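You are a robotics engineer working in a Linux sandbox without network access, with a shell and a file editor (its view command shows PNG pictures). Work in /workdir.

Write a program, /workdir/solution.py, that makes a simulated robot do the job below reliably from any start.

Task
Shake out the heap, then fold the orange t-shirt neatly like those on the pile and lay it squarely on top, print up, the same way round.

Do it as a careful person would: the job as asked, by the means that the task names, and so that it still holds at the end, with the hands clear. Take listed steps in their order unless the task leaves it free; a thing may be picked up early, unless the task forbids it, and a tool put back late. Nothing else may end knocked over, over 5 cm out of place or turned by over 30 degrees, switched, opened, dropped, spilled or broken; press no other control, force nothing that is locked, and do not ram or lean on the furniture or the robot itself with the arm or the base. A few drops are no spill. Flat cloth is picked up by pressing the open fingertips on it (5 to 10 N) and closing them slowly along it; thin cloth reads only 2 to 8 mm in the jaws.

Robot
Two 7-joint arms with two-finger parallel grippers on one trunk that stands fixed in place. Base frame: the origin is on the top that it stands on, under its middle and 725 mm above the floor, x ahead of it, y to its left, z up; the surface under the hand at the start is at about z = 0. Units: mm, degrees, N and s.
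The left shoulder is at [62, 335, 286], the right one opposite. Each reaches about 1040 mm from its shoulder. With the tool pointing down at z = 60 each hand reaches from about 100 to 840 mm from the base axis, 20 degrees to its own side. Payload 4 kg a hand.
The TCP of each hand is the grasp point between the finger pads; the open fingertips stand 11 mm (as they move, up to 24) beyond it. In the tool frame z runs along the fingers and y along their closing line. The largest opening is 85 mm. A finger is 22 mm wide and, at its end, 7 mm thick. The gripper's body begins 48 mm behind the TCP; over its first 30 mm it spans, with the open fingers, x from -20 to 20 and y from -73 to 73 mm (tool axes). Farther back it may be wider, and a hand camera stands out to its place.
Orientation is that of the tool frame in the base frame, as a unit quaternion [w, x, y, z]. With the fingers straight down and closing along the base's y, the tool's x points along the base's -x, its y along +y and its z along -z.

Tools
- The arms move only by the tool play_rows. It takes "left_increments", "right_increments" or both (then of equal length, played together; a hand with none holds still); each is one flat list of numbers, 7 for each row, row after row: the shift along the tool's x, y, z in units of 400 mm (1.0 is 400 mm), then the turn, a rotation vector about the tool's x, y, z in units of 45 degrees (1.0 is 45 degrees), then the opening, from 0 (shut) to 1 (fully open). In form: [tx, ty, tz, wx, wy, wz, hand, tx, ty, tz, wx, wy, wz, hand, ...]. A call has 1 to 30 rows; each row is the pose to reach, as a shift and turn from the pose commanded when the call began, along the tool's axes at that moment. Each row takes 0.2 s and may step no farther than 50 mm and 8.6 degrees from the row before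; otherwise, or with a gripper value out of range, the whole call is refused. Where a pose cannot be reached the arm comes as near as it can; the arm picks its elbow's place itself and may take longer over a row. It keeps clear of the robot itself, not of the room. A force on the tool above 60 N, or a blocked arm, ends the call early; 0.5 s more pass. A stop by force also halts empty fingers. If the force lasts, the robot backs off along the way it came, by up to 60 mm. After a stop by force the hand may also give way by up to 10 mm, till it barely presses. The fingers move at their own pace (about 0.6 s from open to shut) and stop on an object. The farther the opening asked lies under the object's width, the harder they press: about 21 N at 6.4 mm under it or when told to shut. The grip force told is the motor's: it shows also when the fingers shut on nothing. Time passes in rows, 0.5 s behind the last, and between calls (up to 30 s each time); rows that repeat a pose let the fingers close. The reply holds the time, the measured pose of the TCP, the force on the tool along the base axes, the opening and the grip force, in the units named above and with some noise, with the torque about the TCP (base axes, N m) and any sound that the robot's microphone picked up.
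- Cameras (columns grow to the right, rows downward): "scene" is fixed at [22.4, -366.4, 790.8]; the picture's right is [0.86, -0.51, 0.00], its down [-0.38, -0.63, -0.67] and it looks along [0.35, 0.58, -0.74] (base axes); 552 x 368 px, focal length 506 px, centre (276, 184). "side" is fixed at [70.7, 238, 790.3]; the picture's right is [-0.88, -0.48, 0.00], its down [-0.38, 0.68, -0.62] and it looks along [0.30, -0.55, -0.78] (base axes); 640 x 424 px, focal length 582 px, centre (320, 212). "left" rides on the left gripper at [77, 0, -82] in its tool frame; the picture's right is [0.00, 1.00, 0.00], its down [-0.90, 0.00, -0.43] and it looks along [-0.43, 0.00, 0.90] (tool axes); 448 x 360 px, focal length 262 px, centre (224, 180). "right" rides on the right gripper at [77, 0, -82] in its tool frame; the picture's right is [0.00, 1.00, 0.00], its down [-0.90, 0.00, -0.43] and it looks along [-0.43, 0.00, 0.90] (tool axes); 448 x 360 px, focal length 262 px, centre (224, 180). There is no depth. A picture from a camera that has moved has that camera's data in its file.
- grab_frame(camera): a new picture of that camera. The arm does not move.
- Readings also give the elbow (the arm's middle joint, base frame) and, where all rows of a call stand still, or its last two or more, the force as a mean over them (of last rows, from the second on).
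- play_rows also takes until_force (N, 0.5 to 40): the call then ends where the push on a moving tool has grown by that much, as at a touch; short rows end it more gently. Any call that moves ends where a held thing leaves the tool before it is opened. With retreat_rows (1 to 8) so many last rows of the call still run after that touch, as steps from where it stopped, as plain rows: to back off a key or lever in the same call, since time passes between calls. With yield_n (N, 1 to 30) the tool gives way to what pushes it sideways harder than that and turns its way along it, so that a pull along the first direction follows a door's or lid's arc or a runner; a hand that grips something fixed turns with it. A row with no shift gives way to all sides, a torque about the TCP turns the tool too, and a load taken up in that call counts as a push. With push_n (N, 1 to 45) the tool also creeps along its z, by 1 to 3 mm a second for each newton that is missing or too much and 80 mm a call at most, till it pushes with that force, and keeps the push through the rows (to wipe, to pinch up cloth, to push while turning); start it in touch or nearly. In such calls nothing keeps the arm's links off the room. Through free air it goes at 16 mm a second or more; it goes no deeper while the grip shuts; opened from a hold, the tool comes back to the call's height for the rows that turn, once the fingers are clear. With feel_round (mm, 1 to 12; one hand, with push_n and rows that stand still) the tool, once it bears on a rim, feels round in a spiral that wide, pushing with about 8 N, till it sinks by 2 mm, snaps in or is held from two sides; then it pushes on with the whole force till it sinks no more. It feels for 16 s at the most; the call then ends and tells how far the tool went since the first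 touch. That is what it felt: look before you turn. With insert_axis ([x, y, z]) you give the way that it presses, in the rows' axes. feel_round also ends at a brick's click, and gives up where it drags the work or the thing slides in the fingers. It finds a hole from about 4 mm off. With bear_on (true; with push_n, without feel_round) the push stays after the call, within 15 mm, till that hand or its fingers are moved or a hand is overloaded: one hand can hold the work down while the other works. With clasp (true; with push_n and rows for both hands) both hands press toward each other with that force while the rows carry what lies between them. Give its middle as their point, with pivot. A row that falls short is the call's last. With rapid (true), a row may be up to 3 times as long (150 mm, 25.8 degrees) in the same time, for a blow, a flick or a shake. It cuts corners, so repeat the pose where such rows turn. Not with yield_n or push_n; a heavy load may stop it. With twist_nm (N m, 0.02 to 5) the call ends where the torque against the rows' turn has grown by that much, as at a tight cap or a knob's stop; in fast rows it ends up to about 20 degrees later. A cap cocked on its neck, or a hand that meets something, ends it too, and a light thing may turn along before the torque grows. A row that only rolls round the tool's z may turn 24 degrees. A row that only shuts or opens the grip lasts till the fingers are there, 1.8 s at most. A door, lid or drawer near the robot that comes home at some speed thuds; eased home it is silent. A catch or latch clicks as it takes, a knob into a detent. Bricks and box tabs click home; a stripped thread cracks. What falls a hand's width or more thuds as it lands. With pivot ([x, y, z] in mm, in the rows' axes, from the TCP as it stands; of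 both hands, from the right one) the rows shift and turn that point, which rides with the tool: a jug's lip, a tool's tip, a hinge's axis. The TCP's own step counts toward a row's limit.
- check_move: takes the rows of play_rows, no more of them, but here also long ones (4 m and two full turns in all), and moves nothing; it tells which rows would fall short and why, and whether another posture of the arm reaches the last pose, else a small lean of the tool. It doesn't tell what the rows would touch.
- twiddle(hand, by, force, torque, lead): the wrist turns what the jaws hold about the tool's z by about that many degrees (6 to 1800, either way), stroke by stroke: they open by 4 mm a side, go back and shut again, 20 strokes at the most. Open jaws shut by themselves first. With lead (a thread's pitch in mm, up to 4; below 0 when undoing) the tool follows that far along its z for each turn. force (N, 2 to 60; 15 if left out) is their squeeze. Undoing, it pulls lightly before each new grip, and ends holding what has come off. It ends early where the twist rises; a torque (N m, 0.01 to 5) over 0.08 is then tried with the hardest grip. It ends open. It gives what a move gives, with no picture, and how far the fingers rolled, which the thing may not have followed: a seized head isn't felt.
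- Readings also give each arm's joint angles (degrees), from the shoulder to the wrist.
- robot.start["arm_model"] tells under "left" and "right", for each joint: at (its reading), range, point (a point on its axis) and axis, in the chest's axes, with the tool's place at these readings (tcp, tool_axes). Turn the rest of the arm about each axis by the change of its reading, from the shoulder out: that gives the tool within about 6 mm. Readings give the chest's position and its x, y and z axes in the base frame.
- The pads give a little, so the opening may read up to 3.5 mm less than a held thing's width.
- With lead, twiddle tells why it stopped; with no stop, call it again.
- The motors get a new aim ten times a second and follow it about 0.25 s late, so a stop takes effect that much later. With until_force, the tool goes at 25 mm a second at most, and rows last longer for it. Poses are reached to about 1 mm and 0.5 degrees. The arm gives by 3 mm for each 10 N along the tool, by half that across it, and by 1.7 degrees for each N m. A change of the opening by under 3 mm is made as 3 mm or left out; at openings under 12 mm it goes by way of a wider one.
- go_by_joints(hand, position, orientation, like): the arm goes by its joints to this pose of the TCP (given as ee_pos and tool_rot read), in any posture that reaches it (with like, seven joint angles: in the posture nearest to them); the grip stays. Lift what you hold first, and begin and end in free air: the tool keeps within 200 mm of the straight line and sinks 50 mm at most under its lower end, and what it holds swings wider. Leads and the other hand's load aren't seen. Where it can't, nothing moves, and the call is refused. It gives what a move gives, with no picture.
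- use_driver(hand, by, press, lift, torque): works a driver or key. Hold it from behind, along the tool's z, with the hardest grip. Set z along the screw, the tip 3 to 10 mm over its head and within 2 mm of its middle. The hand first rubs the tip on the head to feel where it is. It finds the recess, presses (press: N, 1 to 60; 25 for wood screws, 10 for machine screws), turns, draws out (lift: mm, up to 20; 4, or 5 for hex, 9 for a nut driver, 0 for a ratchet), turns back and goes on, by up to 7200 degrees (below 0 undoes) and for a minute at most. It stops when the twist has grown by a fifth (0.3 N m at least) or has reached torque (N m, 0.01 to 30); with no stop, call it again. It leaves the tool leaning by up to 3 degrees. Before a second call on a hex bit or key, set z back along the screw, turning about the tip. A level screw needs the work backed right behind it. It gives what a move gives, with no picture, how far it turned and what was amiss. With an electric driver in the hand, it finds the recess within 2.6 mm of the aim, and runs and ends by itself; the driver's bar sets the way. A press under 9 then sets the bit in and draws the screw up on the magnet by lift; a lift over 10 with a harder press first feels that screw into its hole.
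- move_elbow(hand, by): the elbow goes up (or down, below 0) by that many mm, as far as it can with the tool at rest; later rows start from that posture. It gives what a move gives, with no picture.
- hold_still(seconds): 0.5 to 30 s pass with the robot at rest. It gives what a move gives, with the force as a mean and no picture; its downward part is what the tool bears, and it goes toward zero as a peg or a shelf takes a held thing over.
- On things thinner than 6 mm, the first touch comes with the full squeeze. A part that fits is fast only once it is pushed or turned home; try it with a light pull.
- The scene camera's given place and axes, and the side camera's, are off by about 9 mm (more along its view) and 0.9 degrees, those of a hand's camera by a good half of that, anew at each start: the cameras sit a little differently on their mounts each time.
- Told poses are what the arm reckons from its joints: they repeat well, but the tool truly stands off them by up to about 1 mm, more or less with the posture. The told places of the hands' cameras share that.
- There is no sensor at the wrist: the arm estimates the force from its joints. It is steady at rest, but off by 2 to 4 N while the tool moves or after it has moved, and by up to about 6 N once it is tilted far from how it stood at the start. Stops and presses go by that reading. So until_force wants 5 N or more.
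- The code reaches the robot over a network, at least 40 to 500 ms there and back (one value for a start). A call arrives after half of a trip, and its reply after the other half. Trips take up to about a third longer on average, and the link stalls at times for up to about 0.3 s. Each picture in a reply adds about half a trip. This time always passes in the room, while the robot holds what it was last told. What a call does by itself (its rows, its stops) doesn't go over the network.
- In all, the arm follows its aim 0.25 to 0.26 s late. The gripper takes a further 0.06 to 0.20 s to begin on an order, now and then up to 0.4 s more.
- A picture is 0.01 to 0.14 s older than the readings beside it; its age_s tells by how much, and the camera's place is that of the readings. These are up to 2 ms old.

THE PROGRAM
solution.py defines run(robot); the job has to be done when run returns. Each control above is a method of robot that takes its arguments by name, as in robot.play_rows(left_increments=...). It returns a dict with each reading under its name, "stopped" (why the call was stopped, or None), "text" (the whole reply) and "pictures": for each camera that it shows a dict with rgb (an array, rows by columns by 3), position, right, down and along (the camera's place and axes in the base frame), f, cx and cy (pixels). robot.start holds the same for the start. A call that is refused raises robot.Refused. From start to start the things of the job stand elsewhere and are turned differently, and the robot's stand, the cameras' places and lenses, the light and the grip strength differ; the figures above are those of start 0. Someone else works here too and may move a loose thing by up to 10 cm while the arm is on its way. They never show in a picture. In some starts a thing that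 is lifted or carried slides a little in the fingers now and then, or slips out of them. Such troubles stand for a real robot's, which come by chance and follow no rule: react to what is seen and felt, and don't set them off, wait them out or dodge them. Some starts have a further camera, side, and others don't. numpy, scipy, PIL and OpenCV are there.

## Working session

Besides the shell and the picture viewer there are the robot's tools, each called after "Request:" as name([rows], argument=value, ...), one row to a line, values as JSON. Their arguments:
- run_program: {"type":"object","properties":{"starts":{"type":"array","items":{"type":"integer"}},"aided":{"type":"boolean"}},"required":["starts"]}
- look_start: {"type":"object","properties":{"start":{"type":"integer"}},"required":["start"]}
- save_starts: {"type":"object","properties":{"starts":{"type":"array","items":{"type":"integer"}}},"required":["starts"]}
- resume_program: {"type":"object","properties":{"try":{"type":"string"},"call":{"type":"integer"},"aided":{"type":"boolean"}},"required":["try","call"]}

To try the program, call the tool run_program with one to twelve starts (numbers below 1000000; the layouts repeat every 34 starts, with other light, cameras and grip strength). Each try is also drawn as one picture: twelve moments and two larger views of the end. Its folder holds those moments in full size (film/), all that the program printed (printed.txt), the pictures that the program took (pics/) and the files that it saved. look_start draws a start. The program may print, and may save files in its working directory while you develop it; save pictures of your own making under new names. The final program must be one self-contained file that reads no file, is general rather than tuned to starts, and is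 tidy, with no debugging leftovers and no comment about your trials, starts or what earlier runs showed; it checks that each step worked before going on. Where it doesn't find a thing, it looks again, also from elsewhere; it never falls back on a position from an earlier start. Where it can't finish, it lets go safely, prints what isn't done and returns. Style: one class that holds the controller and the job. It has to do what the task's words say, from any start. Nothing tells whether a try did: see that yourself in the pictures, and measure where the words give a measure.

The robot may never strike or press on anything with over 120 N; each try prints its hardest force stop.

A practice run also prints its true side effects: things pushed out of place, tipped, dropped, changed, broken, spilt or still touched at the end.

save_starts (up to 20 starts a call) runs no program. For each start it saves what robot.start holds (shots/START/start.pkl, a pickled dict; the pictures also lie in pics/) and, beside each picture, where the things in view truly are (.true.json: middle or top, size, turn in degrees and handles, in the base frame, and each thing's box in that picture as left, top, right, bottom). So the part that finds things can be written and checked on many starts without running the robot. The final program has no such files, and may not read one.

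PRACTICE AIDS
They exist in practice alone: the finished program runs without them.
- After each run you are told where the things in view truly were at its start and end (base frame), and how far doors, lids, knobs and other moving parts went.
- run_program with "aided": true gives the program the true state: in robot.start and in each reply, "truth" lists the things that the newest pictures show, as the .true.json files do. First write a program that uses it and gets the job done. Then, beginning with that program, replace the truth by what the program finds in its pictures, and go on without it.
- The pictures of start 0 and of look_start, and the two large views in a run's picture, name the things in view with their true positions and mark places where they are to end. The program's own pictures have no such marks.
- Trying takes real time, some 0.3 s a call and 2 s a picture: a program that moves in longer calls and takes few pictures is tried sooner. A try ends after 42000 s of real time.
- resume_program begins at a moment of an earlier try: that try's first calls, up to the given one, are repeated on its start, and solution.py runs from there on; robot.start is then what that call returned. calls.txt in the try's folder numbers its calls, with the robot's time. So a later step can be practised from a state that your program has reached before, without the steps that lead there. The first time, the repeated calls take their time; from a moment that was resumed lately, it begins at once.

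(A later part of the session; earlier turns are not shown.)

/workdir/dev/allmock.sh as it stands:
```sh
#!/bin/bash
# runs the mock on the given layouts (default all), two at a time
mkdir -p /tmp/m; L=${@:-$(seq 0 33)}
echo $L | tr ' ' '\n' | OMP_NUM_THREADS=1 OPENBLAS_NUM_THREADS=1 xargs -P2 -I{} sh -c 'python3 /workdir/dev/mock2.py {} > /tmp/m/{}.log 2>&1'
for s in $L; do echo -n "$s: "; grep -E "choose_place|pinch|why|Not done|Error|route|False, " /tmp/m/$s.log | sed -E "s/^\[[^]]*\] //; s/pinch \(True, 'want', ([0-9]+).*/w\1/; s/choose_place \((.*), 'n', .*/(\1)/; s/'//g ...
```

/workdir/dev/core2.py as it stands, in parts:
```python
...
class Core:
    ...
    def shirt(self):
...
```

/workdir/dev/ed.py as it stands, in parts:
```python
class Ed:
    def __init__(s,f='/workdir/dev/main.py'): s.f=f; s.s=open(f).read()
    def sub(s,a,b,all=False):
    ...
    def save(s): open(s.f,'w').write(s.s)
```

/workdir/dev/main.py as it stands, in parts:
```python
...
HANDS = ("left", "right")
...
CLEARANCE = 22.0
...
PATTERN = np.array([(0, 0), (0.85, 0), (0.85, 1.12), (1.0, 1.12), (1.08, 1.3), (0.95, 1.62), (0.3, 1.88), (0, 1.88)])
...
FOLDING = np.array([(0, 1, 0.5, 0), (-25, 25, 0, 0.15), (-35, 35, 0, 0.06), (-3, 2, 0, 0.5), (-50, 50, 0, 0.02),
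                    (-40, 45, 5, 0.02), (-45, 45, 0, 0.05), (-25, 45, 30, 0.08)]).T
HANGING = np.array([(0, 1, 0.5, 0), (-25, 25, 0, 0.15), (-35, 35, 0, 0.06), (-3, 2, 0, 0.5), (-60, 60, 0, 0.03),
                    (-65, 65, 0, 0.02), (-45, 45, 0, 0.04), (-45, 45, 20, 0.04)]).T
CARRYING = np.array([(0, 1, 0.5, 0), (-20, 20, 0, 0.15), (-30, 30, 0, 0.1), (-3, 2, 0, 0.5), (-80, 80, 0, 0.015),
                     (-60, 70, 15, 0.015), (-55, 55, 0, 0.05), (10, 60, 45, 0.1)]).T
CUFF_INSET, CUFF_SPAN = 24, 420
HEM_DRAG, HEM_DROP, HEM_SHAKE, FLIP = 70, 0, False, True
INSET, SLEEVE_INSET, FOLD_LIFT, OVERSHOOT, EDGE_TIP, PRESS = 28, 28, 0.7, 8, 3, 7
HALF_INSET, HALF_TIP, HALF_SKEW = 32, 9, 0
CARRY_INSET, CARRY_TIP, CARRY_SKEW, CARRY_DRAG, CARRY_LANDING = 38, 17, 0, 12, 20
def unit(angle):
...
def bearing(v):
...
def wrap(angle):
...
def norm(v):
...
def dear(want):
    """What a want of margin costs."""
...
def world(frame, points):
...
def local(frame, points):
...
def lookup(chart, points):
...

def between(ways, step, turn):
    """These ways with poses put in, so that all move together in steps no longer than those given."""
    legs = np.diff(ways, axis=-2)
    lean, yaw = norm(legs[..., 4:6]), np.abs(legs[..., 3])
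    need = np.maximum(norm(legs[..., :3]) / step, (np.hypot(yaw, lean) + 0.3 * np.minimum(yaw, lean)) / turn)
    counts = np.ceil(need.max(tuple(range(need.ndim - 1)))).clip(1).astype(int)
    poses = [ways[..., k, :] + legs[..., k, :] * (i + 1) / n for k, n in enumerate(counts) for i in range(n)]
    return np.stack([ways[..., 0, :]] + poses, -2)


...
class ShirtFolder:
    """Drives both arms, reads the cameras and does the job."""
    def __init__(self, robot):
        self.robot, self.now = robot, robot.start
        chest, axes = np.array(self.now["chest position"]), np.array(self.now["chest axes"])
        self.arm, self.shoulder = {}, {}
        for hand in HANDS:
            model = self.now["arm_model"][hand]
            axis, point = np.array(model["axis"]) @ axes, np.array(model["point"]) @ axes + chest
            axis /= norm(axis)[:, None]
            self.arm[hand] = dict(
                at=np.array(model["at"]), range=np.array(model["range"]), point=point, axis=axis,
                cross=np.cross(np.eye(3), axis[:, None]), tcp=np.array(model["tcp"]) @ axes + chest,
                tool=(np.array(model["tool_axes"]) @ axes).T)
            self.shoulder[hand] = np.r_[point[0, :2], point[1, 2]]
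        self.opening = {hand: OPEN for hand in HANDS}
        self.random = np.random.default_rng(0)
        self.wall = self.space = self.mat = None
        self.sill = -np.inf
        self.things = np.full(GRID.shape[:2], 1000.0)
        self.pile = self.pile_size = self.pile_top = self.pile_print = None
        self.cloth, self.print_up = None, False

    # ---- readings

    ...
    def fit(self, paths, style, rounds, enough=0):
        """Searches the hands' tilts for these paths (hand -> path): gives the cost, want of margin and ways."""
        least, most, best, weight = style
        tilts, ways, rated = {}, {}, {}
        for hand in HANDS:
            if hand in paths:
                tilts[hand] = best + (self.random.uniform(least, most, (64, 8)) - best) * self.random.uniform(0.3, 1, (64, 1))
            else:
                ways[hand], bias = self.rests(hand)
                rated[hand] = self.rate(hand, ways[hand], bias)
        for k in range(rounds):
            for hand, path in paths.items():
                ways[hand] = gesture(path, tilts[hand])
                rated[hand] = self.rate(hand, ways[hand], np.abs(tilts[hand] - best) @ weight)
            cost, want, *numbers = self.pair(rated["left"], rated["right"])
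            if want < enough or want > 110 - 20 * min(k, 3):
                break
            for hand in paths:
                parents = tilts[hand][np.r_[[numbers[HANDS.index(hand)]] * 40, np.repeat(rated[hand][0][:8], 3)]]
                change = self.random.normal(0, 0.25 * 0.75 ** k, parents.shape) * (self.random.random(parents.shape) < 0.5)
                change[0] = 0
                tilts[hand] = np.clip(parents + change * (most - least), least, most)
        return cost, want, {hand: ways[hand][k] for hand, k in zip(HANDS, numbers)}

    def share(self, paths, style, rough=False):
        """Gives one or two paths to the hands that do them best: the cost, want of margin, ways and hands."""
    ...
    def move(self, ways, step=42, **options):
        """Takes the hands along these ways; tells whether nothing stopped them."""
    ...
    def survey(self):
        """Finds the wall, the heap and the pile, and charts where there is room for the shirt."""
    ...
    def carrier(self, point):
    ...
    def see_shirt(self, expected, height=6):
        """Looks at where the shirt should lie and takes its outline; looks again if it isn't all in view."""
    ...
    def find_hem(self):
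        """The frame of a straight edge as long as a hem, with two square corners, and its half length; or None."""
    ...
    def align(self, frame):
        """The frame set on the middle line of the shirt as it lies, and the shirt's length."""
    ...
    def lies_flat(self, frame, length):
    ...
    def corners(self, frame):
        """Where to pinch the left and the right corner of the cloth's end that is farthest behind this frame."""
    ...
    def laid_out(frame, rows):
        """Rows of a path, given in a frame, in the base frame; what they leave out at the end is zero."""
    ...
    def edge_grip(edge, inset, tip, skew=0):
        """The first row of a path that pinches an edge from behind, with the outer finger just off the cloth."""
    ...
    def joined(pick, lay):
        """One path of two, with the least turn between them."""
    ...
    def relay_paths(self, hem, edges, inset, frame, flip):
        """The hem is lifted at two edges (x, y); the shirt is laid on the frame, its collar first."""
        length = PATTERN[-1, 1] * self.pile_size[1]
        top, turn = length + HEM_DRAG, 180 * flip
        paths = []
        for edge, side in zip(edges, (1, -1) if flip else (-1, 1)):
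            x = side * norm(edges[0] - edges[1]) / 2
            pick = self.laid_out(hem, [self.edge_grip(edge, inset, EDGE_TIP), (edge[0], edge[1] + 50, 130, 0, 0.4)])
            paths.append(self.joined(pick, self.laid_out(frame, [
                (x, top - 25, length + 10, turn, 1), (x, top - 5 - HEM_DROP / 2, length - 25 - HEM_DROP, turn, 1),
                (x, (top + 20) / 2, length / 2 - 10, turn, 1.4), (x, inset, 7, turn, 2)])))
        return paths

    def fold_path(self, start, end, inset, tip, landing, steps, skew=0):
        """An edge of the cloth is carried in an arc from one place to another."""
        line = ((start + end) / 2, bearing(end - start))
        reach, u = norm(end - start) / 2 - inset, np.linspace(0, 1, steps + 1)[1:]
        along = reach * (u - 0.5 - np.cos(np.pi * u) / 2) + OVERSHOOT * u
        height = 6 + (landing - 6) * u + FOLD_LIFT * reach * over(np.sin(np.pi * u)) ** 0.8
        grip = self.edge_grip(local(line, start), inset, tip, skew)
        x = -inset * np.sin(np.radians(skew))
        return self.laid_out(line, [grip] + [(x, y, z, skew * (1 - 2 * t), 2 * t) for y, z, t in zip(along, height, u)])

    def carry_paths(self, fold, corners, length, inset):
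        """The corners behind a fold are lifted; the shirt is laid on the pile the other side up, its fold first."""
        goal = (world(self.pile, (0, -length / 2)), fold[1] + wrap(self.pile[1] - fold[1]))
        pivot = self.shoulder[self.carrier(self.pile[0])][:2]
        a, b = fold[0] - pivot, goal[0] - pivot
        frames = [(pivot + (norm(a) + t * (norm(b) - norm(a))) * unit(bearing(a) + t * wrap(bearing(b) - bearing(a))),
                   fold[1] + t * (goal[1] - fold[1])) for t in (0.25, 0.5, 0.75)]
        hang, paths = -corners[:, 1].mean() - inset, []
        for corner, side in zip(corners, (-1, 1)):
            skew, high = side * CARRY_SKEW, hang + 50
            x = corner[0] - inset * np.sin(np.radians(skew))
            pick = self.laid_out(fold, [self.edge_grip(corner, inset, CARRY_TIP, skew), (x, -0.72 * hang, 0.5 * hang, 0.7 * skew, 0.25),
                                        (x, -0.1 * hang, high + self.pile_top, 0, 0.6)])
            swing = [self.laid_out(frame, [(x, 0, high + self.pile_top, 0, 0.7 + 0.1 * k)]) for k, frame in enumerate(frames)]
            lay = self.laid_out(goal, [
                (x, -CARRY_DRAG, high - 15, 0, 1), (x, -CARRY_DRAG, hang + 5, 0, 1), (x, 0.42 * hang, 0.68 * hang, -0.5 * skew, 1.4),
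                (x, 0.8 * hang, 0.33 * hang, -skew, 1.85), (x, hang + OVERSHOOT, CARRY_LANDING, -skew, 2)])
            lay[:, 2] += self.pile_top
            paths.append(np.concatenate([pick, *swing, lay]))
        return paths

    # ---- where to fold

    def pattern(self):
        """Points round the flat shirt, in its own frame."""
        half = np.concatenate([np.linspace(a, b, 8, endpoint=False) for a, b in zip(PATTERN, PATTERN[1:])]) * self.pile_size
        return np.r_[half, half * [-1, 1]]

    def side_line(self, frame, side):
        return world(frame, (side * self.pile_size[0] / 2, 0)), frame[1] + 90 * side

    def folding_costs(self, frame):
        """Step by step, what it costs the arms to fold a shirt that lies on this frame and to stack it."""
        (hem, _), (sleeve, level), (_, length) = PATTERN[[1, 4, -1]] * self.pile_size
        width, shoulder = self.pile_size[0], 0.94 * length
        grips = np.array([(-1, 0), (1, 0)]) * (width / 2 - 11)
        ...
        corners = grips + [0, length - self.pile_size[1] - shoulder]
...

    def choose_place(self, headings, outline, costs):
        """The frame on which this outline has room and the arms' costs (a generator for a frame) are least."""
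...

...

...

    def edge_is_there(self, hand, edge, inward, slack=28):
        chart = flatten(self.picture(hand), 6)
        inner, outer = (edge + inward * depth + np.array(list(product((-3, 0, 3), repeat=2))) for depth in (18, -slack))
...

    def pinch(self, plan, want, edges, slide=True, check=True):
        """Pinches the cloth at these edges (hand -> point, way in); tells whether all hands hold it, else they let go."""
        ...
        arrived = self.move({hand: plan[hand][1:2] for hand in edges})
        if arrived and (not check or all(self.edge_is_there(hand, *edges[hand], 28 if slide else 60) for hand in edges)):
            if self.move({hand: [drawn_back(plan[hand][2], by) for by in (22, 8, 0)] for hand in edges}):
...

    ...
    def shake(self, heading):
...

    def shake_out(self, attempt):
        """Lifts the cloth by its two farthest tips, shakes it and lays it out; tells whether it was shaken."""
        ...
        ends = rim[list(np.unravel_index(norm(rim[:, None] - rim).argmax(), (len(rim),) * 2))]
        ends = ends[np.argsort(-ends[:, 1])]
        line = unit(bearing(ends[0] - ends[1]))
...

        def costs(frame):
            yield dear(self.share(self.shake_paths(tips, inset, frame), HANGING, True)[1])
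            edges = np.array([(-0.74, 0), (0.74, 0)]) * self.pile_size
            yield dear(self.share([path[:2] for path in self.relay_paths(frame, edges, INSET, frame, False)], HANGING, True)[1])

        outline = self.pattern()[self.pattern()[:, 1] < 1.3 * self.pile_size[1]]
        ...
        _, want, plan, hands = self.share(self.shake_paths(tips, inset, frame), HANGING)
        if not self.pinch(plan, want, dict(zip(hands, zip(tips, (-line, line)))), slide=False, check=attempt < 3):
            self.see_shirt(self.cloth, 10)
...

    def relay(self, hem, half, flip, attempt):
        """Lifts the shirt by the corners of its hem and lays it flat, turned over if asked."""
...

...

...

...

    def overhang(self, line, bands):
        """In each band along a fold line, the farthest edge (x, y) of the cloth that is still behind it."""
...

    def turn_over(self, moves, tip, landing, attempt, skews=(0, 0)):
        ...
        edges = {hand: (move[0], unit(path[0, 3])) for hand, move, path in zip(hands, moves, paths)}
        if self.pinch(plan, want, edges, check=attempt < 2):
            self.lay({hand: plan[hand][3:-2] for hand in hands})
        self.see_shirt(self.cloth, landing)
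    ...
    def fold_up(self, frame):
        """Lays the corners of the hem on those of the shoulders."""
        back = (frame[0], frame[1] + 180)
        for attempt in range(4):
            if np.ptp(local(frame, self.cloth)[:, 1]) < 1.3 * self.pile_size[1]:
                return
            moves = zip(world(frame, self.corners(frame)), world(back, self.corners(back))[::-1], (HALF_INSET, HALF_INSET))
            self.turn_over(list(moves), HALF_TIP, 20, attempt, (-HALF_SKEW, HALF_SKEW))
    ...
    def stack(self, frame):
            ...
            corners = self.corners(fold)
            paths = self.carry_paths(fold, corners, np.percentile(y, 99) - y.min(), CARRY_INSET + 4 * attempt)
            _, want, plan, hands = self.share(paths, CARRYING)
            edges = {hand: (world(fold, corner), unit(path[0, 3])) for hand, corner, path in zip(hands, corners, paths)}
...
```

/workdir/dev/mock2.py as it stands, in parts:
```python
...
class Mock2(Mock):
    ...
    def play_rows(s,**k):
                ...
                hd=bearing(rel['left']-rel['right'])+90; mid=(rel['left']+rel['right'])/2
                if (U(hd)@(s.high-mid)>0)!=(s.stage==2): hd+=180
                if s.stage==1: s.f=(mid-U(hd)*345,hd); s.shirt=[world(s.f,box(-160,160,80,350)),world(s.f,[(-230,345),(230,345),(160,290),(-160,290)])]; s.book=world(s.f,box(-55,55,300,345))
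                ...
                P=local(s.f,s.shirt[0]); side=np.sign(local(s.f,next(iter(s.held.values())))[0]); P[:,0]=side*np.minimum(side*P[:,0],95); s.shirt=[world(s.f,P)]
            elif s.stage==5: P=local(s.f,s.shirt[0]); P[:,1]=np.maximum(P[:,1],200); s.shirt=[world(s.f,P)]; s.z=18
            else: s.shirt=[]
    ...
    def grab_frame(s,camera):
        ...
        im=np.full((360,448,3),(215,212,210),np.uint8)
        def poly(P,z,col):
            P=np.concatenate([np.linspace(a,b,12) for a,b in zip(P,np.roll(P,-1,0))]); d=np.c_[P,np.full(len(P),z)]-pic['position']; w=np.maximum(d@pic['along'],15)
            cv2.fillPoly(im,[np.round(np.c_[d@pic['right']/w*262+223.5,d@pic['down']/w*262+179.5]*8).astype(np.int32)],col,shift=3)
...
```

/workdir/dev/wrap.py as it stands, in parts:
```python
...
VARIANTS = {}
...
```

View /tmp/a.jpg

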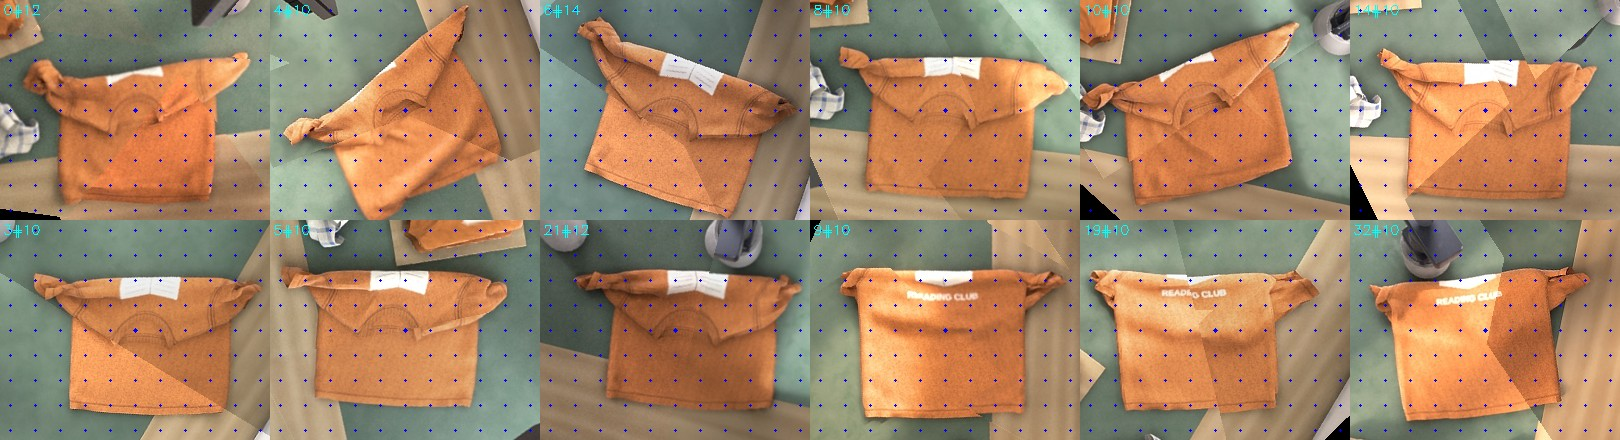

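View /tmp/b.jpg

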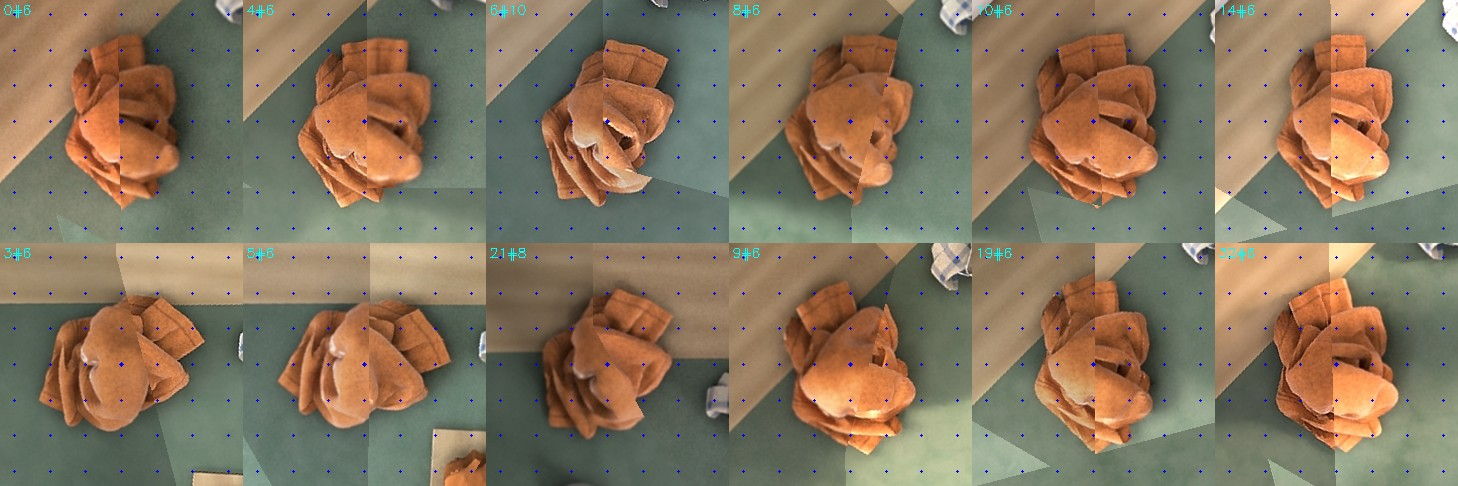

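```bash
cd /workdir; cat dev/ed.py; python3 - <<'E'
import sys; sys.path.insert(0,'dev')
s=open('dev/main.py').read()
def sub(a,b,n=1):
    global s
    assert s.count(a)>=1,(a,s.count(a)); assert n==0 or s.count(a)==n,(a,s.count(a)); s=s.replace(a,b)
def block(a,b,new):
    global s
    i=s.index(a); j=s.index(b,i); s=s[:i]+new+s[j:]
sub("HEM_DRAG, HEM_DROP, HEM_SHAKE, FLIP = 70, 0, False, True","HEM_DRAG, HEM_DROP, HEM_SHAKE, DIP, TOP_DOWN = 70, 0, False, 230, False")
sub('''def between(ways, step, turn):''','''def way_round(style, flip):
    """The style as it is for cloth that is turned over, or with its leans mirrored for cloth that isn't."""
    style = style.copy()
    if not flip:
        style[:3, 5::2] = -style[[1, 0, 2], 5::2]
    return style


def between(ways, step, turn):''')
block("        top, turn = length + HEM_DRAG","    def fold_path",'''        top, turn = length + HEM_DRAG, 180 * flip
        rows = [(top - 25, length + 10, 1), (top - 5 - HEM_DROP / 2, length - 25 - HEM_DROP, 1),
                ((top + 20) / 2, length / 2 - 10, 1.4), (inset, 7, 2)]
        if DIP and not flip:
            rows = [(top - 70 - DIP, length + 10, 1), (top - 55 - DIP, length - 25, 1), (top - 50, length - 20 - DIP, 1)] + rows
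        paths = []
        for edge, side in zip(edges, (1, -1) if flip else (-1, 1)):
            x = side * norm(edges[0] - edges[1]) / 2
            pick = self.laid_out(hem, [self.edge_grip(edge, inset, EDGE_TIP), (edge[0], edge[1] + 50, 130, 0, 0.4)])
            paths.append(self.joined(pick, self.laid_out(frame, [(x, y, z, turn, stage) for y, z, stage in rows])))
        return paths

''')
block("    def carry_paths","    # ---- where to fold",'''    def carry_paths(self, fold, corners, length, inset, flip):
        """The corners behind a fold are lifted; the shirt is laid on the pile, its fold first, turned over if asked."""
        way = 1 if flip else -1
        goal = (world(self.pile, (0, -length / 2)), fold[1] + wrap(self.pile[1] + 180 * (not flip) - fold[1]))
        pivot = self.shoulder[self.carrier(self.pile[0])][:2]
        hang, paths = -corners[:, 1].mean() - inset, []
        start = world(fold, (0, (-0.1 if flip else -0.4) * hang))
        a, b = start - pivot, goal[0] - pivot
        frames = [(pivot + (norm(a) + t * (norm(b) - norm(a))) * unit(bearing(a) + t * wrap(bearing(b) - bearing(a))),
                   fold[1] + t * (goal[1] - fold[1])) for t in (0, 0.25, 0.5, 0.75)]
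        for corner, side in zip(corners, (-1, 1)):
            skew, high = side * CARRY_SKEW, hang + 50
            x = corner[0] - inset * np.sin(np.radians(skew))
            pick = self.laid_out(fold, [self.edge_grip(corner, inset, CARRY_TIP, skew), (x, -0.75 * hang, 0.5 * hang, 0.7 * skew, 0.25)])
            swing = [self.laid_out(frame, [(x, 0, high + self.pile_top, 0, 0.6 + 0.1 * k)]) for k, frame in enumerate(frames)]
            lay = self.laid_out(goal, [
                (x, -way * CARRY_DRAG, high - 15, 0, 1), (x, -way * CARRY_DRAG, hang + 5, 0, 1),
                (x, way * 0.42 * hang, 0.68 * hang, -way * 0.5 * skew, 1.4), (x, way * 0.8 * hang, 0.33 * hang, -way * skew, 1.85),
                (x, way * (hang + OVERSHOOT), CARRY_LANDING, -way * skew, 2)])
            lay[:, 2] += self.pile_top
            paths.append(np.concatenate([pick, *swing, lay]))
        return paths

''')
block("    def folding_costs","    def choose_place",'''    def relay_cost(self, hem, frame, flip=False, edges=None):
        edges = np.array([(-0.74, 0), (0.74, 0)]) * self.pile_size if edges is None else edges
        return dear(self.share(self.relay_paths(hem, edges, INSET, frame, flip), way_round(HANGING, flip), True)[1])

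    def folding_costs(self, frame):
        """Step by step, what it costs the arms to lay a shirt on this frame, to fold it and to stack it."""
        (hem, _), (sleeve, level), (_, length) = PATTERN[[1, 4, -1]] * self.pile_size
        width, shoulder = self.pile_size[0], 0.94 * length
        grips = np.array([(-1, 0), (1, 0)]) * (width / 2 - 11)
        fold = (world(frame, (0, shoulder / 2)), frame[1] + 180 * (not TOP_DOWN))
        paths = self.carry_paths(fold, grips - [0, shoulder / 2], self.pile_size[1], CARRY_INSET, not TOP_DOWN)
        yield dear(self.share(paths, way_round(CARRYING, not TOP_DOWN), True)[1])
        folds = [[((side * x, y), (side * (width - x), y)) for x, y in ((hem, 25), (sleeve, level))] for side in (-1, 1)]
        for moves in folds + [zip(*(grips, grips + [0, shoulder])[::-1 if TOP_DOWN else 1])]:
            yield dear(self.share([self.fold_path(*world(frame, move), INSET, 5, 15, 2) for move in moves], FOLDING, True)[1])
        yield self.relay_cost(frame, frame)

    def laying_outline(self):
        """The room that the shirt takes while it is laid flat."""
        outline = self.pattern()
        return np.r_[outline, outline[outline[:, 1] > 1.6 * self.pile_size[1]] + [0, HEM_DRAG]]

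''')
sub("def shake_out(self, attempt):","def shake_out(self, place, attempt):")
sub("ends = ends[np.argsort(-ends[:, 1])]","ends = ends[np.argsort(local(self.wall, ends)[:, 0])]")
sub('''            edges = np.array([(-0.74, 0), (0.74, 0)]) * self.pile_size
            yield dear(self.share([path[:2] for path in self.relay_paths(frame, edges, INSET, frame, False)], HANGING, True)[1])
''','''            yield min(self.relay_cost(frame, place), self.relay_cost(frame, frame) + 15)
''')
block("    def relay(self","    def overhang",'''    def relay(self, hem, half, place, attempt):
        """Lifts the shirt by its hem and lays it flat on its front; tells whether it could be brought to this place."""
        x, y = local(hem, self.cloth).T
        edges = np.array([(at, y[np.abs(x - at) < 11].min()) for at in (22 - half, half - 22)])
        inset, flip, frame = INSET + 2 + 4 * (attempt % 3), self.print_up, place

        def costs(between):
            yield self.relay_cost(hem, between, flip, edges)
            yield self.relay_cost(between, place)

        if min(self.relay_cost(hem, place, flip, edges) for _ in range(3)) > dear(18):
            frame = self.choose_place(range(0, 360, 15), self.laying_outline(), costs)
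        _, want, plan, hands = self.share(self.relay_paths(hem, edges, inset, frame, flip), way_round(HANGING, flip))
        if not self.pinch(plan, want, {hand: (world(hem, edge), unit(hem[1])) for hand, edge in zip(hands, edges)}, check=attempt < 5):
            self.see_shirt(self.cloth)
            return False
        self.move({hand: way[3:5] for hand, way in plan.items()})
        if HEM_SHAKE:
            self.shake(frame[1])
        self.lay({hand: way[5:-2] for hand, way in plan.items()})
        self.see_shirt(world(frame, self.pattern()))
        return frame is place

    def spread(self):
        """Shakes the shirt out and lays it flat on its front; gives its frame and length."""
        place = self.choose_place(self.pile[1] + np.arange(105, 256, 15), self.laying_outline(), self.folding_costs)
        self.see_shirt(self.cloth, 10)
        shaken = laid = False
        for attempt in range(8):
            hem = self.find_hem() if shaken else None
            if hem is None:
                shaken, laid = self.shake_out(place, attempt) or shaken, False
                continue
            frame, length = self.align(hem[0])
            if laid and not self.print_up and self.lies_flat(frame, length):
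                return frame, length
            laid = self.relay(*hem, place, attempt)
        raise RuntimeError("the shirt doesn't come to lie flat")

''')
sub('''        back = (frame[0], frame[1] + 180)
        for attempt in range(4):
            if np.ptp''','''        back = (frame[0], frame[1] + 180)
        if TOP_DOWN:
            frame, back = back, frame
        for attempt in range(4):
            if np.ptp''')
sub('''            back = (frame[0], frame[1] + 180)
            x, y = local(back, self.cloth).T''','''            back = (frame[0], frame[1] + 180 * (not TOP_DOWN))
            x, y = local(back, self.cloth).T''')
sub("CARRY_INSET + 4 * attempt)\n            _, want, plan, hands = self.share(paths, CARRYING)","CARRY_INSET + 4 * attempt, not TOP_DOWN)\n            _, want, plan, hands = self.share(paths, way_round(CARRYING, not TOP_DOWN))")
sub("        def costs(between):\n            yield self.relay_cost(hem, between, flip, edges)\n            yield self.relay_cost(between, place)","        def costs(stop):\n            yield self.relay_cost(hem, stop, flip, edges)\n            yield self.relay_cost(stop, place)")
open('dev/main.py','w').write(s)
s=open('dev/mock2.py').read()
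sub("(U(hd)@(s.high-mid)>0)!=(s.stage==2)","(U(hd)@(s.high-mid)>0)!=(s.stage==2)")
sub("elif s.stage==5: P=local(s.f,s.shirt[0]); P[:,1]=np.maximum(P[:,1],200);","elif s.stage==5: P=local(s.f,s.shirt[0]); P[:,1]=np.maximum(P[:,1],200) if local(s.f,next(iter(s.held.values())))[1]<200 else np.minimum(P[:,1],200);")
sub("w=np.maximum(d@pic['along'],15)","w=np.maximum(d@pic['along'],4)")
open('dev/mock2.py','w').write(s)
E
cat dev/mock.py | head -50; cat dev/variants.py
```

```text
class Ed:
    def __init__(s,f='/workdir/dev/main.py'): s.f=f; s.s=open(f).read()
    def sub(s,a,b,all=False):
        assert a in s.s,a
        assert all or s.s.count(a)==1,('many',a)
        s.s=s.s.replace(a,b)
    def block(s,start,end,new):
        i=s.s.index(start); j=s.s.index(end,i); s.s=s.s[:i]+new+s.s[j:]
    def save(s): open(s.f,'w').write(s.s)
import sys,pickle,json,glob,copy; sys.path.insert(0,'/workdir/dev'); sys.path.insert(0,'/workdir')
from lib2 import *
class Mock:
    mock=0
    class Refused(Exception): pass
    def __init__(s,st):
        s.mock=st; s.start=pickle.load(open(f'/workdir/shots/{st%34}/start.pkl','rb')); th={}
        for f in glob.glob(f'/workdir/shots/{st%34}/pics/*.true.json'):
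            for t in json.load(open(f))['things']: th[(t['name'],tuple(t['centre']))]=t
        s.start['truth']=list(th.values()); s.arm={h:Arm(s.start,h) for h in HANDS}; s.q={h:np.array(s.start[h+'_joint angles']) for h in HANDS}; s.w={h:85. for h in HANDS}; s.t=0
    def reply(s):
        r=dict(s.start); r['time']=round(s.t,1); r['text']=''; r['truth']=None
        for h in HANDS:
            p,R,P,_=s.arm[h].fk(s.q[h]); x=Rot.from_matrix(R).as_quat()
            r[h+'_ee_pos']=np.round(p,1).tolist(); r[h+'_tool_rot']=[x[3],*x[:3]]; r[h+'_joint angles']=s.q[h].tolist(); r[h+'_grip_width']=round(max(4,s.w[h]),1); r[h+'_elbow']=P[3].tolist()
        return r
    def play_rows(s,**k):
        f=3 if k.get('rapid') else 1
        for h in HANDS:
            if h+'_increments' not in k: continue
            A=np.array(k[h+'_increments']).reshape(-1,7); assert len(A)<=30
            p0,R0,_,_=s.arm[h].fk(s.q[h]); prev=np.zeros(7)
            for a in A:
                assert np.linalg.norm(a[:3]-prev[:3])*400<=50*f,'step'
                assert np.degrees((Rot.from_rotvec(np.radians(prev[3:6]*45)).inv()*Rot.from_rotvec(np.radians(a[3:6]*45))).magnitude())<=8.6*f,'turn'
                assert 0<=a[6]<=1
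                s.q[h]=s.arm[h].track(s.q[h],p0+R0@a[:3]*400,R0@Rot.from_rotvec(np.radians(a[3:6]*45)).as_matrix()); prev=a
            s.w[h]=85*A[-1,6]
        s.t+=.2*len(A)+.7; return s.reply()
    def go_by_joints(s,hand,position,orientation,like):
        s.q[hand]=s.arm[hand].track(like,np.array(position),qrot(orientation).as_matrix()); s.t+=3; return s.reply()
    def move_elbow(s,hand,by):
        p,R,_,_=s.arm[hand].fk(s.q[hand]); q=s.q[hand].copy()
        if abs(q[2])<90:
            for _ in range(30):
                q[2]*=.8; q=s.arm[hand].track(q,p,R,w=np.array([1,1,.02,1,1,1,1]))
            s.q[hand]=q
        s.t+=3; return s.reply()
    def grab_frame(s,camera): return s.reply()
    def hold_still(s,seconds): s.t+=seconds; return s.reply()
if __name__=='__main__':
    import solution
    for st in map(int,sys.argv[1:]):
        print('=== start',st); solution.run(Mock(st))
def extra(job, say, spy, truth, R, T):
    if hasattr(type(job.robot), 'mock'):
        from why import why
        p = job.pinch
        def pinch(plan, want, *a, **k):
            if want > 6: say('why', why(job, plan))
            return p(plan, want, *a, **k)
        job.pinch = pinch
```

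```bash
cd /workdir; cat >> dev/variants.py <<'E'
if os.environ.get('V'): VARIANTS['all'] = eval('dict(' + os.environ['V'] + ')')
E
cat dev/main.py dev/wrap.py > solution.py; time timeout 550 dev/allmock.sh 0 4 6 10; V=TOP_DOWN=True timeout 250 dev/allmock.sh 0 4 6 10
```

```text
0: ([236,-114],228,room,-38,[3,0,1,3,1]) ([280,30],150,room,45,[0,0]) w0 w0 w0 w0 why l:wall10@0/11=9 r:wall10@0/11=18 r:sill6@2/11=17 r:foot4@8/11=18 r:miss4 apart@0.0=1 R[r,l,r],22 w21 pinch (False,want,4,None,{l: ([116,-134],l-16p2,47),r: ([232,-236],l-15p30,34)},0) pinch (False,want,3,None,{l: ([116,-132],l-16p1,44),r: ([232,-236],l-15p30,35)},0) w2 [ 176 245.6]
4: ([256,-90],166,room,28,[3167,0,0,0,0]) ([400,-45],150,room,87,[0,0]) w0 w0 w0 w0 w0 why l:joint6@0/15=12 l:wrist0@1/15=18 l:miss15 l:jump60 r:joint3@2/15=17 r:miss7 r:jump60 apart@0.4=-44 R[r,l,r,l],22 pinch (False,want,12,None,{l: ([188,8],l-16p8,46),r: ([146,-142],l-16p8,40)},0) why l:mast13@9/15=14 l:joint3@2/15=15 l:wrist0@1/15=19 l:miss11 r:miss15 r:jump60 apart@0.4=-21 pinch (False,want,12,None,{l: ([186,8],l-18p8,58),r: ([146,-142],l-18p9,33)},0) why l:wrist0@1/15=20 l:miss48 l:jump60 apart@0.4=-45 Not done: the shirt isnt neatly on the pile,because the cloth lies out of the arms reach [  75 234.4]
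6: ([310,-135],239,room,58,[2002,0,2,5,1]) ([400,-45],135,room,88,[0,0]) w0 w0 w0 w0 R[r,r,l],22 w0 pinch (False,want,0,None,{l: ([196,-175],l-18p21,46),r: ([327,-258],l-17p30,38)},0) pinch (False,want,2,None,{l: ([195,-175],l-18p18,65),r: ([327,-258],l-17p17,50)},0) w4 [  77 252.0]
10: ([278,-32],303,room,-7,[12,0,3,2,37]) ([295,30],180,room,48,[0,15]) w0 w0 R[r,l,r],22 R[l,r,lr],18 w0 w0 R[r,l,r],22 R[r,l,lr],11 w3 R[r,l,r],22 pinch (False,want,0,None,{l: ([265,-153],l-17p0,44),r: ([395,-69],l-17p13,40)},0) pinch (False,want,0,None,{l: ([263,-153],l-17p2,41),r: ([394,-67],l-17p1,46)},0) R[r,l,r],26 w0 [ 244 296.9]
0: ([205,-50],162,room,-35,[4,0,0,4,7]) ([280,30],150,room,45,[0,0]) w0 w0 R[r,l,r],23 w0 w0 why l:wrist0@2/11=18 l:miss6 r:foot2@2/11=16 r:things1@8/11=17 r:joint3@2/11=17 r:miss10 apart@0.2=12 w10 w0 [  86 210.2]
4: ([240,-67],174,room,5,[1482,11,0,44,1]) ([400,-45],150,room,87,[1,2]) w0 w0 R[r,l,r],25 w0 w0 why l:wrist0@2/11=20 apart@0.0=3 R[l,r,l],21 w19 w5 [  78 223.2]
6: ([270,-151],206,room,17,[3023,3,0,15,1]) ([400,-45],135,room,88,[1,0]) w0 w0 w0 w0 w5 R[r,r,l],18 w0 [  95 230.5]
10: ([229,4],169,room,-20,[11,0,1,25,0]) ([325,45],210,room,46,[1,0]) w0 w0 R[l,l,r],22 w0 R[r,l,r],22 w0 why l:joint3@2/11=19 r:foot4@2/11=12 r:things1@8/11=17 r:joint3@2/11=14 r:wrist0@2/11=18 r:miss6 apart@0.2=-3 w25 w0 [  92 225.1]
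real	6m38.308s
user	9m24.815s
sys	0m0.964s
```

```bash
cd /workdir; python3 - <<'E'
import sys; sys.path.insert(0,'dev')
from ed import Ed
e=Ed()
e.sub("        self.cloth, self.print_up = None, False\n","        self.cloth, self.print_up = None, False\n        self.good_tilts = {}\n")
e.sub('''        tilts, ways, rated = {}, {}, {}
        for hand in HANDS:
            if hand in paths:
                tilts[hand] = best + (self.random.uniform(least, most, (64, 8)) - best) * self.random.uniform(0.3, 1, (64, 1))
''','''        tilts, ways, rated = {}, {}, {}
        known = {hand: self.good_tilts.setdefault((hand, style.tobytes()), []) for hand in paths}
        for hand in HANDS:
            if hand in paths:
                fresh = best + (self.random.uniform(least, most, (64, 8)) - best) * self.random.uniform(0.3, 1, (64, 1))
                tilts[hand] = np.array(known[hand][-24:] + list(fresh))[:64]
''')
e.sub('''            if want < enough or want > 110 - 20 * min(k, 3):
                break
''','''            if want < enough or want > 110 - 20 * min(k, 3) or k == rounds - 1:
                break
''')
e.sub('''        return cost, want, {hand: ways[hand][k] for hand, k in zip(HANDS, numbers)}

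    def share''','''        if want < CLEARANCE:
            for hand in paths:
                known[hand].append(tilts[hand][numbers[HANDS.index(hand)]])
        return cost, want, {hand: ways[hand][k] for hand, k in zip(HANDS, numbers)}

    def share''')
e.sub("def pinch(self, plan, want, edges, slide=True, check=True):","def pinch(self, plan, want, edges, slide=True, check=True, slack=28):")
e.sub("*edges[hand], 28 if slide else 60)","*edges[hand], slack)")
e.sub("slide=False, check=attempt < 3)","slide=False, check=attempt < 3, slack=60)")
e.sub('''            if self.pinch(plan, want, edges, check=attempt < 2):
                if not self.lay''','''            if self.pinch(plan, want, edges, check=attempt < 2, slack=50):
                if not self.lay''')
e.sub("inward, slack=28):\n        chart","inward, slack):\n        chart")
e.save()
e=Ed('/workdir/dev/mock2.py')
e.block("        def poly(P,z,col):","        TB=",'''        u,v=np.meshgrid((np.arange(448)-223.5)/262,(np.arange(360)-179.5)/262); ray=pic['along']+u[...,None]*pic['right']+v[...,None]*pic['down']; ok=ray[...,2]<-.02; ray=ray[...,:2]/np.minimum(ray[...,2:],-.02); XY={}
        def poly(P,z,col):
            if z not in XY: XY[z]=(pic['position'][:2]+ray*(z-pic['position'][2])).astype('f4')
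            o=P.min(0)-4; m=np.zeros(((P.max(0)-o+4)/2).astype(int)[::-1],'u1'); cv2.fillPoly(m,[np.round((P-o)*4).astype(np.int32)],1,shift=3)
            im[(cv2.remap(m,((XY[z]-o)/2).astype('f4'),None,cv2.INTER_NEAREST)>0)&ok]=col
''')
e.save()
E
cat > dev/fp.py <<'E'
# folding place alone, in the mock: fp.py layouts (env V)
import sys,os,time; sys.path.insert(0,'/workdir/dev')
from mock2 import *
import main as M
if os.environ.get('V'): vars(M).update(eval('dict('+os.environ['V']+')'))
for st in map(int,sys.argv[1:]):
    j=M.ShirtFolder(Mock2(st)); j.survey(); t=time.time()
    f=j.choose_place(j.pile[1]+np.arange(105,256,15),j.laying_outline(),j.folding_costs); o=j.laying_outline()
    print(st,'wall',round(j.wall[0]@M.unit(j.wall[1])),'pile',j.pile[0].round(),round(j.pile[1]),'mid',M.world(f,o.mean(0)).round(),round(f[1]),'room',round(M.lookup(j.space,M.world(f,o)).min()),[round(c) for c in j.folding_costs(f)],round(time.time()-t),'s',flush=True)
E
export OMP_NUM_THREADS=1 OPENBLAS_NUM_THREADS=1; (timeout 560 python3 dev/fp.py 0 4 6 10 12 17 > /tmp/f0.txt 2>&1 &) ; V=TOP_DOWN=True timeout 560 python3 dev/fp.py 0 4 6 10 12 17; echo; cat /tmp/f0.txt
```

```text
0 wall 499 pile [ 345. -414.] 61 mid [202. -50.] 166 room -35 [0, 1, 0, 2, 1] 51 s
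4 wall 549 pile [ 458. -535.] 15 mid [ 319. -228.] 265 room 4 [0, 0, 1, 2, 1] 55 s
6 wall 550 pile [ 550. -541.] 44 mid [ 341. -224.] 260 room 20 [2, 0, 0, 0, 1] 36 s
10 wall 548 pile [ 398. -361.] 48 mid [223. -18.] 172 room -20 [0, 0, 0, 0, 0] 38 s
12 wall 549 pile [ 454. -484.] 58 mid [251. -31.] 187 room 5 [2, 0, 0, 0, 0] 52 s
17 wall 548 pile [ 451. -523.] 68 mid [ 259. -155.] 212 room 9 [0, 0, 0, 0, 0] 48 s

0 wall 499 pile [ 345. -414.] 61 mid [ 193. -109.] 262 room -34 [3, 0, 55, 2, 13] 167 s
4 wall 549 pile [ 458. -535.] 15 mid [ 257. -137.] 233 room 19 [0, 0, 3, 0, 0] 50 s
6 wall 550 pile [ 550. -541.] 44 mid [ 350. -172.] 251 room 53 [3, 0, 0, 0, 0] 41 s
```

```bash
cd /workdir; pkill -f fp.py; python3 - <<'E'
import sys; sys.path.insert(0,'dev')
from ed import Ed
e=Ed()
e.sub("1.6 * self.pile_size[1]] + [0, HEM_DRAG]]","1.6 * self.pile_size[1]] + [0, HEM_DRAG / 2]]")
e.save()
E
cp dev/variants.py dev/variants0.py; cat >> dev/variants.py <<'E'
VARIANTS.update({
 4: dict(TOP_DOWN=False, DIP=230),
 6: dict(TOP_DOWN=False, DIP=160, HALF_TIP=14, HALF_INSET=36, CARRY_TIP=24, CARRY_INSET=44),
 12: dict(TOP_DOWN=True, DIP=230),
 17: dict(TOP_DOWN=True, DIP=160, HALF_TIP=14, HALF_INSET=36, CARRY_TIP=24, CARRY_INSET=44, EDGE_TIP=6),
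 30: dict(TOP_DOWN=True, DIP=0, HEM_SHAKE=True, HALF_TIP=5, CARRY_TIP=12, EDGE_TIP=0, HEM_DRAG=45),
 33: dict(TOP_DOWN=False, DIP=230, HALF_SKEW=35, CARRY_SKEW=35, INSET=22, SLEEVE_INSET=22, EDGE_TIP=6),
 26: dict(TOP_DOWN=True, DIP=230, HALF_SKEW=35, CARRY_SKEW=35, HEM_DRAG=45),
 27: dict(TOP_DOWN=True, DIP=0, HEM_DROP=90, INSET=34, SLEEVE_INSET=34, HALF_INSET=40, CARRY_INSET=48),
 8: dict(TOP_DOWN=True, DIP=290, PRESS=10, HEM_DRAG=45),
 9: dict(TOP_DOWN=False, DIP=290, PRESS=5, FOLD_LIFT=0.9, OVERSHOOT=14),
 31: dict(TOP_DOWN=True, DIP=200, FOLD_LIFT=0.5, OVERSHOOT=14, CARRY_LANDING=12, CARRY_DRAG=25),
 10: dict(TOP_DOWN=True, DIP=200, HEM_DRAG=30, INSET=24, SLEEVE_INSET=24, HALF_INSET=28, CARRY_INSET=32),
})
E
cat dev/main.py dev/wrap.py > solution.py; timeout 560 dev/allmock.sh 26 33 12 9
```

```text
26: ([244,-34],167,room,28,[0,0,0,0,0]) ([400,-45],240,room,54,[0,0]) w0 w0 w0 w0 w0 w0 [  56 215.4]
33: 33 {TOP_DOWN: False,DIP: 230,HALF_SKEW: 35,CARRY_SKEW: 35,INSET: 22,SLEEVE_INSET: 22,EDGE_TIP: 6} ([263,-83],222,room,10,[0,0,3,0,2]) ([400,-30],240,room,45,[1,2]) w0 w0 w0 w0 why l:wall7@0/11=12 l:sill8@2/11=12 w10 w0 [  58 203.6]
12: ([229,-25],181,room,10,[0,0,0,0,0]) ([400,-45],240,room,50,[0,0]) w0 w0 w0 w0 why apart@0.0=9 R[r,l,r],21 w13 w0 [  47 213.3]
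9: 9 {TOP_DOWN: False,DIP: 290,PRESS: 5,FOLD_LIFT: 0.9,OVERSHOOT: 14} ([209,-88],166,room,5,[23,0,0,0,2]) ([265,-60],195,room,61,[0,2]) w0 w0 w0 w0 w0 why l:foot2@2/15=8 l:joint6@0/15=8 l:stretch0@12/15=9 l:wrist0@2/15=20 l:miss17 r:joint3@2/15=21 apart@0.1=11 R[l,r,l],19 pinch (False,want,14,None,{l: ([131,11],l-20p6,52),r: ([94,-139],l-19p6,50)},0) why l:foot2@2/15=8 l:joint6@0/15=8 l:stretch0@8/15=12 l:wrist0@2/15=20 l:miss16 r:joint3@2/15=20 r:miss13 apart@0.1=11 R[r,r,l,l],18 pinch (False,want,14,None,{l: ([129,12],l-20p6,53),r: ([94,-139],l-19p6,44)},0) why l:foot2@2/15=7 l:joint6@0/15=8 l:wrist0@2/15=20 l:miss17 r:miss12 apart@0.0=10 R[r,l,r,l],22 w15 [ 155 317.6]
```

```bash
cd /workdir; sed -i 's/ 9: dict(TOP_DOWN=False/ 9: dict(TOP_DOWN=True/; s/ 6: dict(TOP_DOWN=False, DIP=160/ 6: dict(TOP_DOWN=False, DIP=160/' dev/variants.py; cp dev/main.py dev/main_012.py; grep -c . solution.py
```

```text
1013
```

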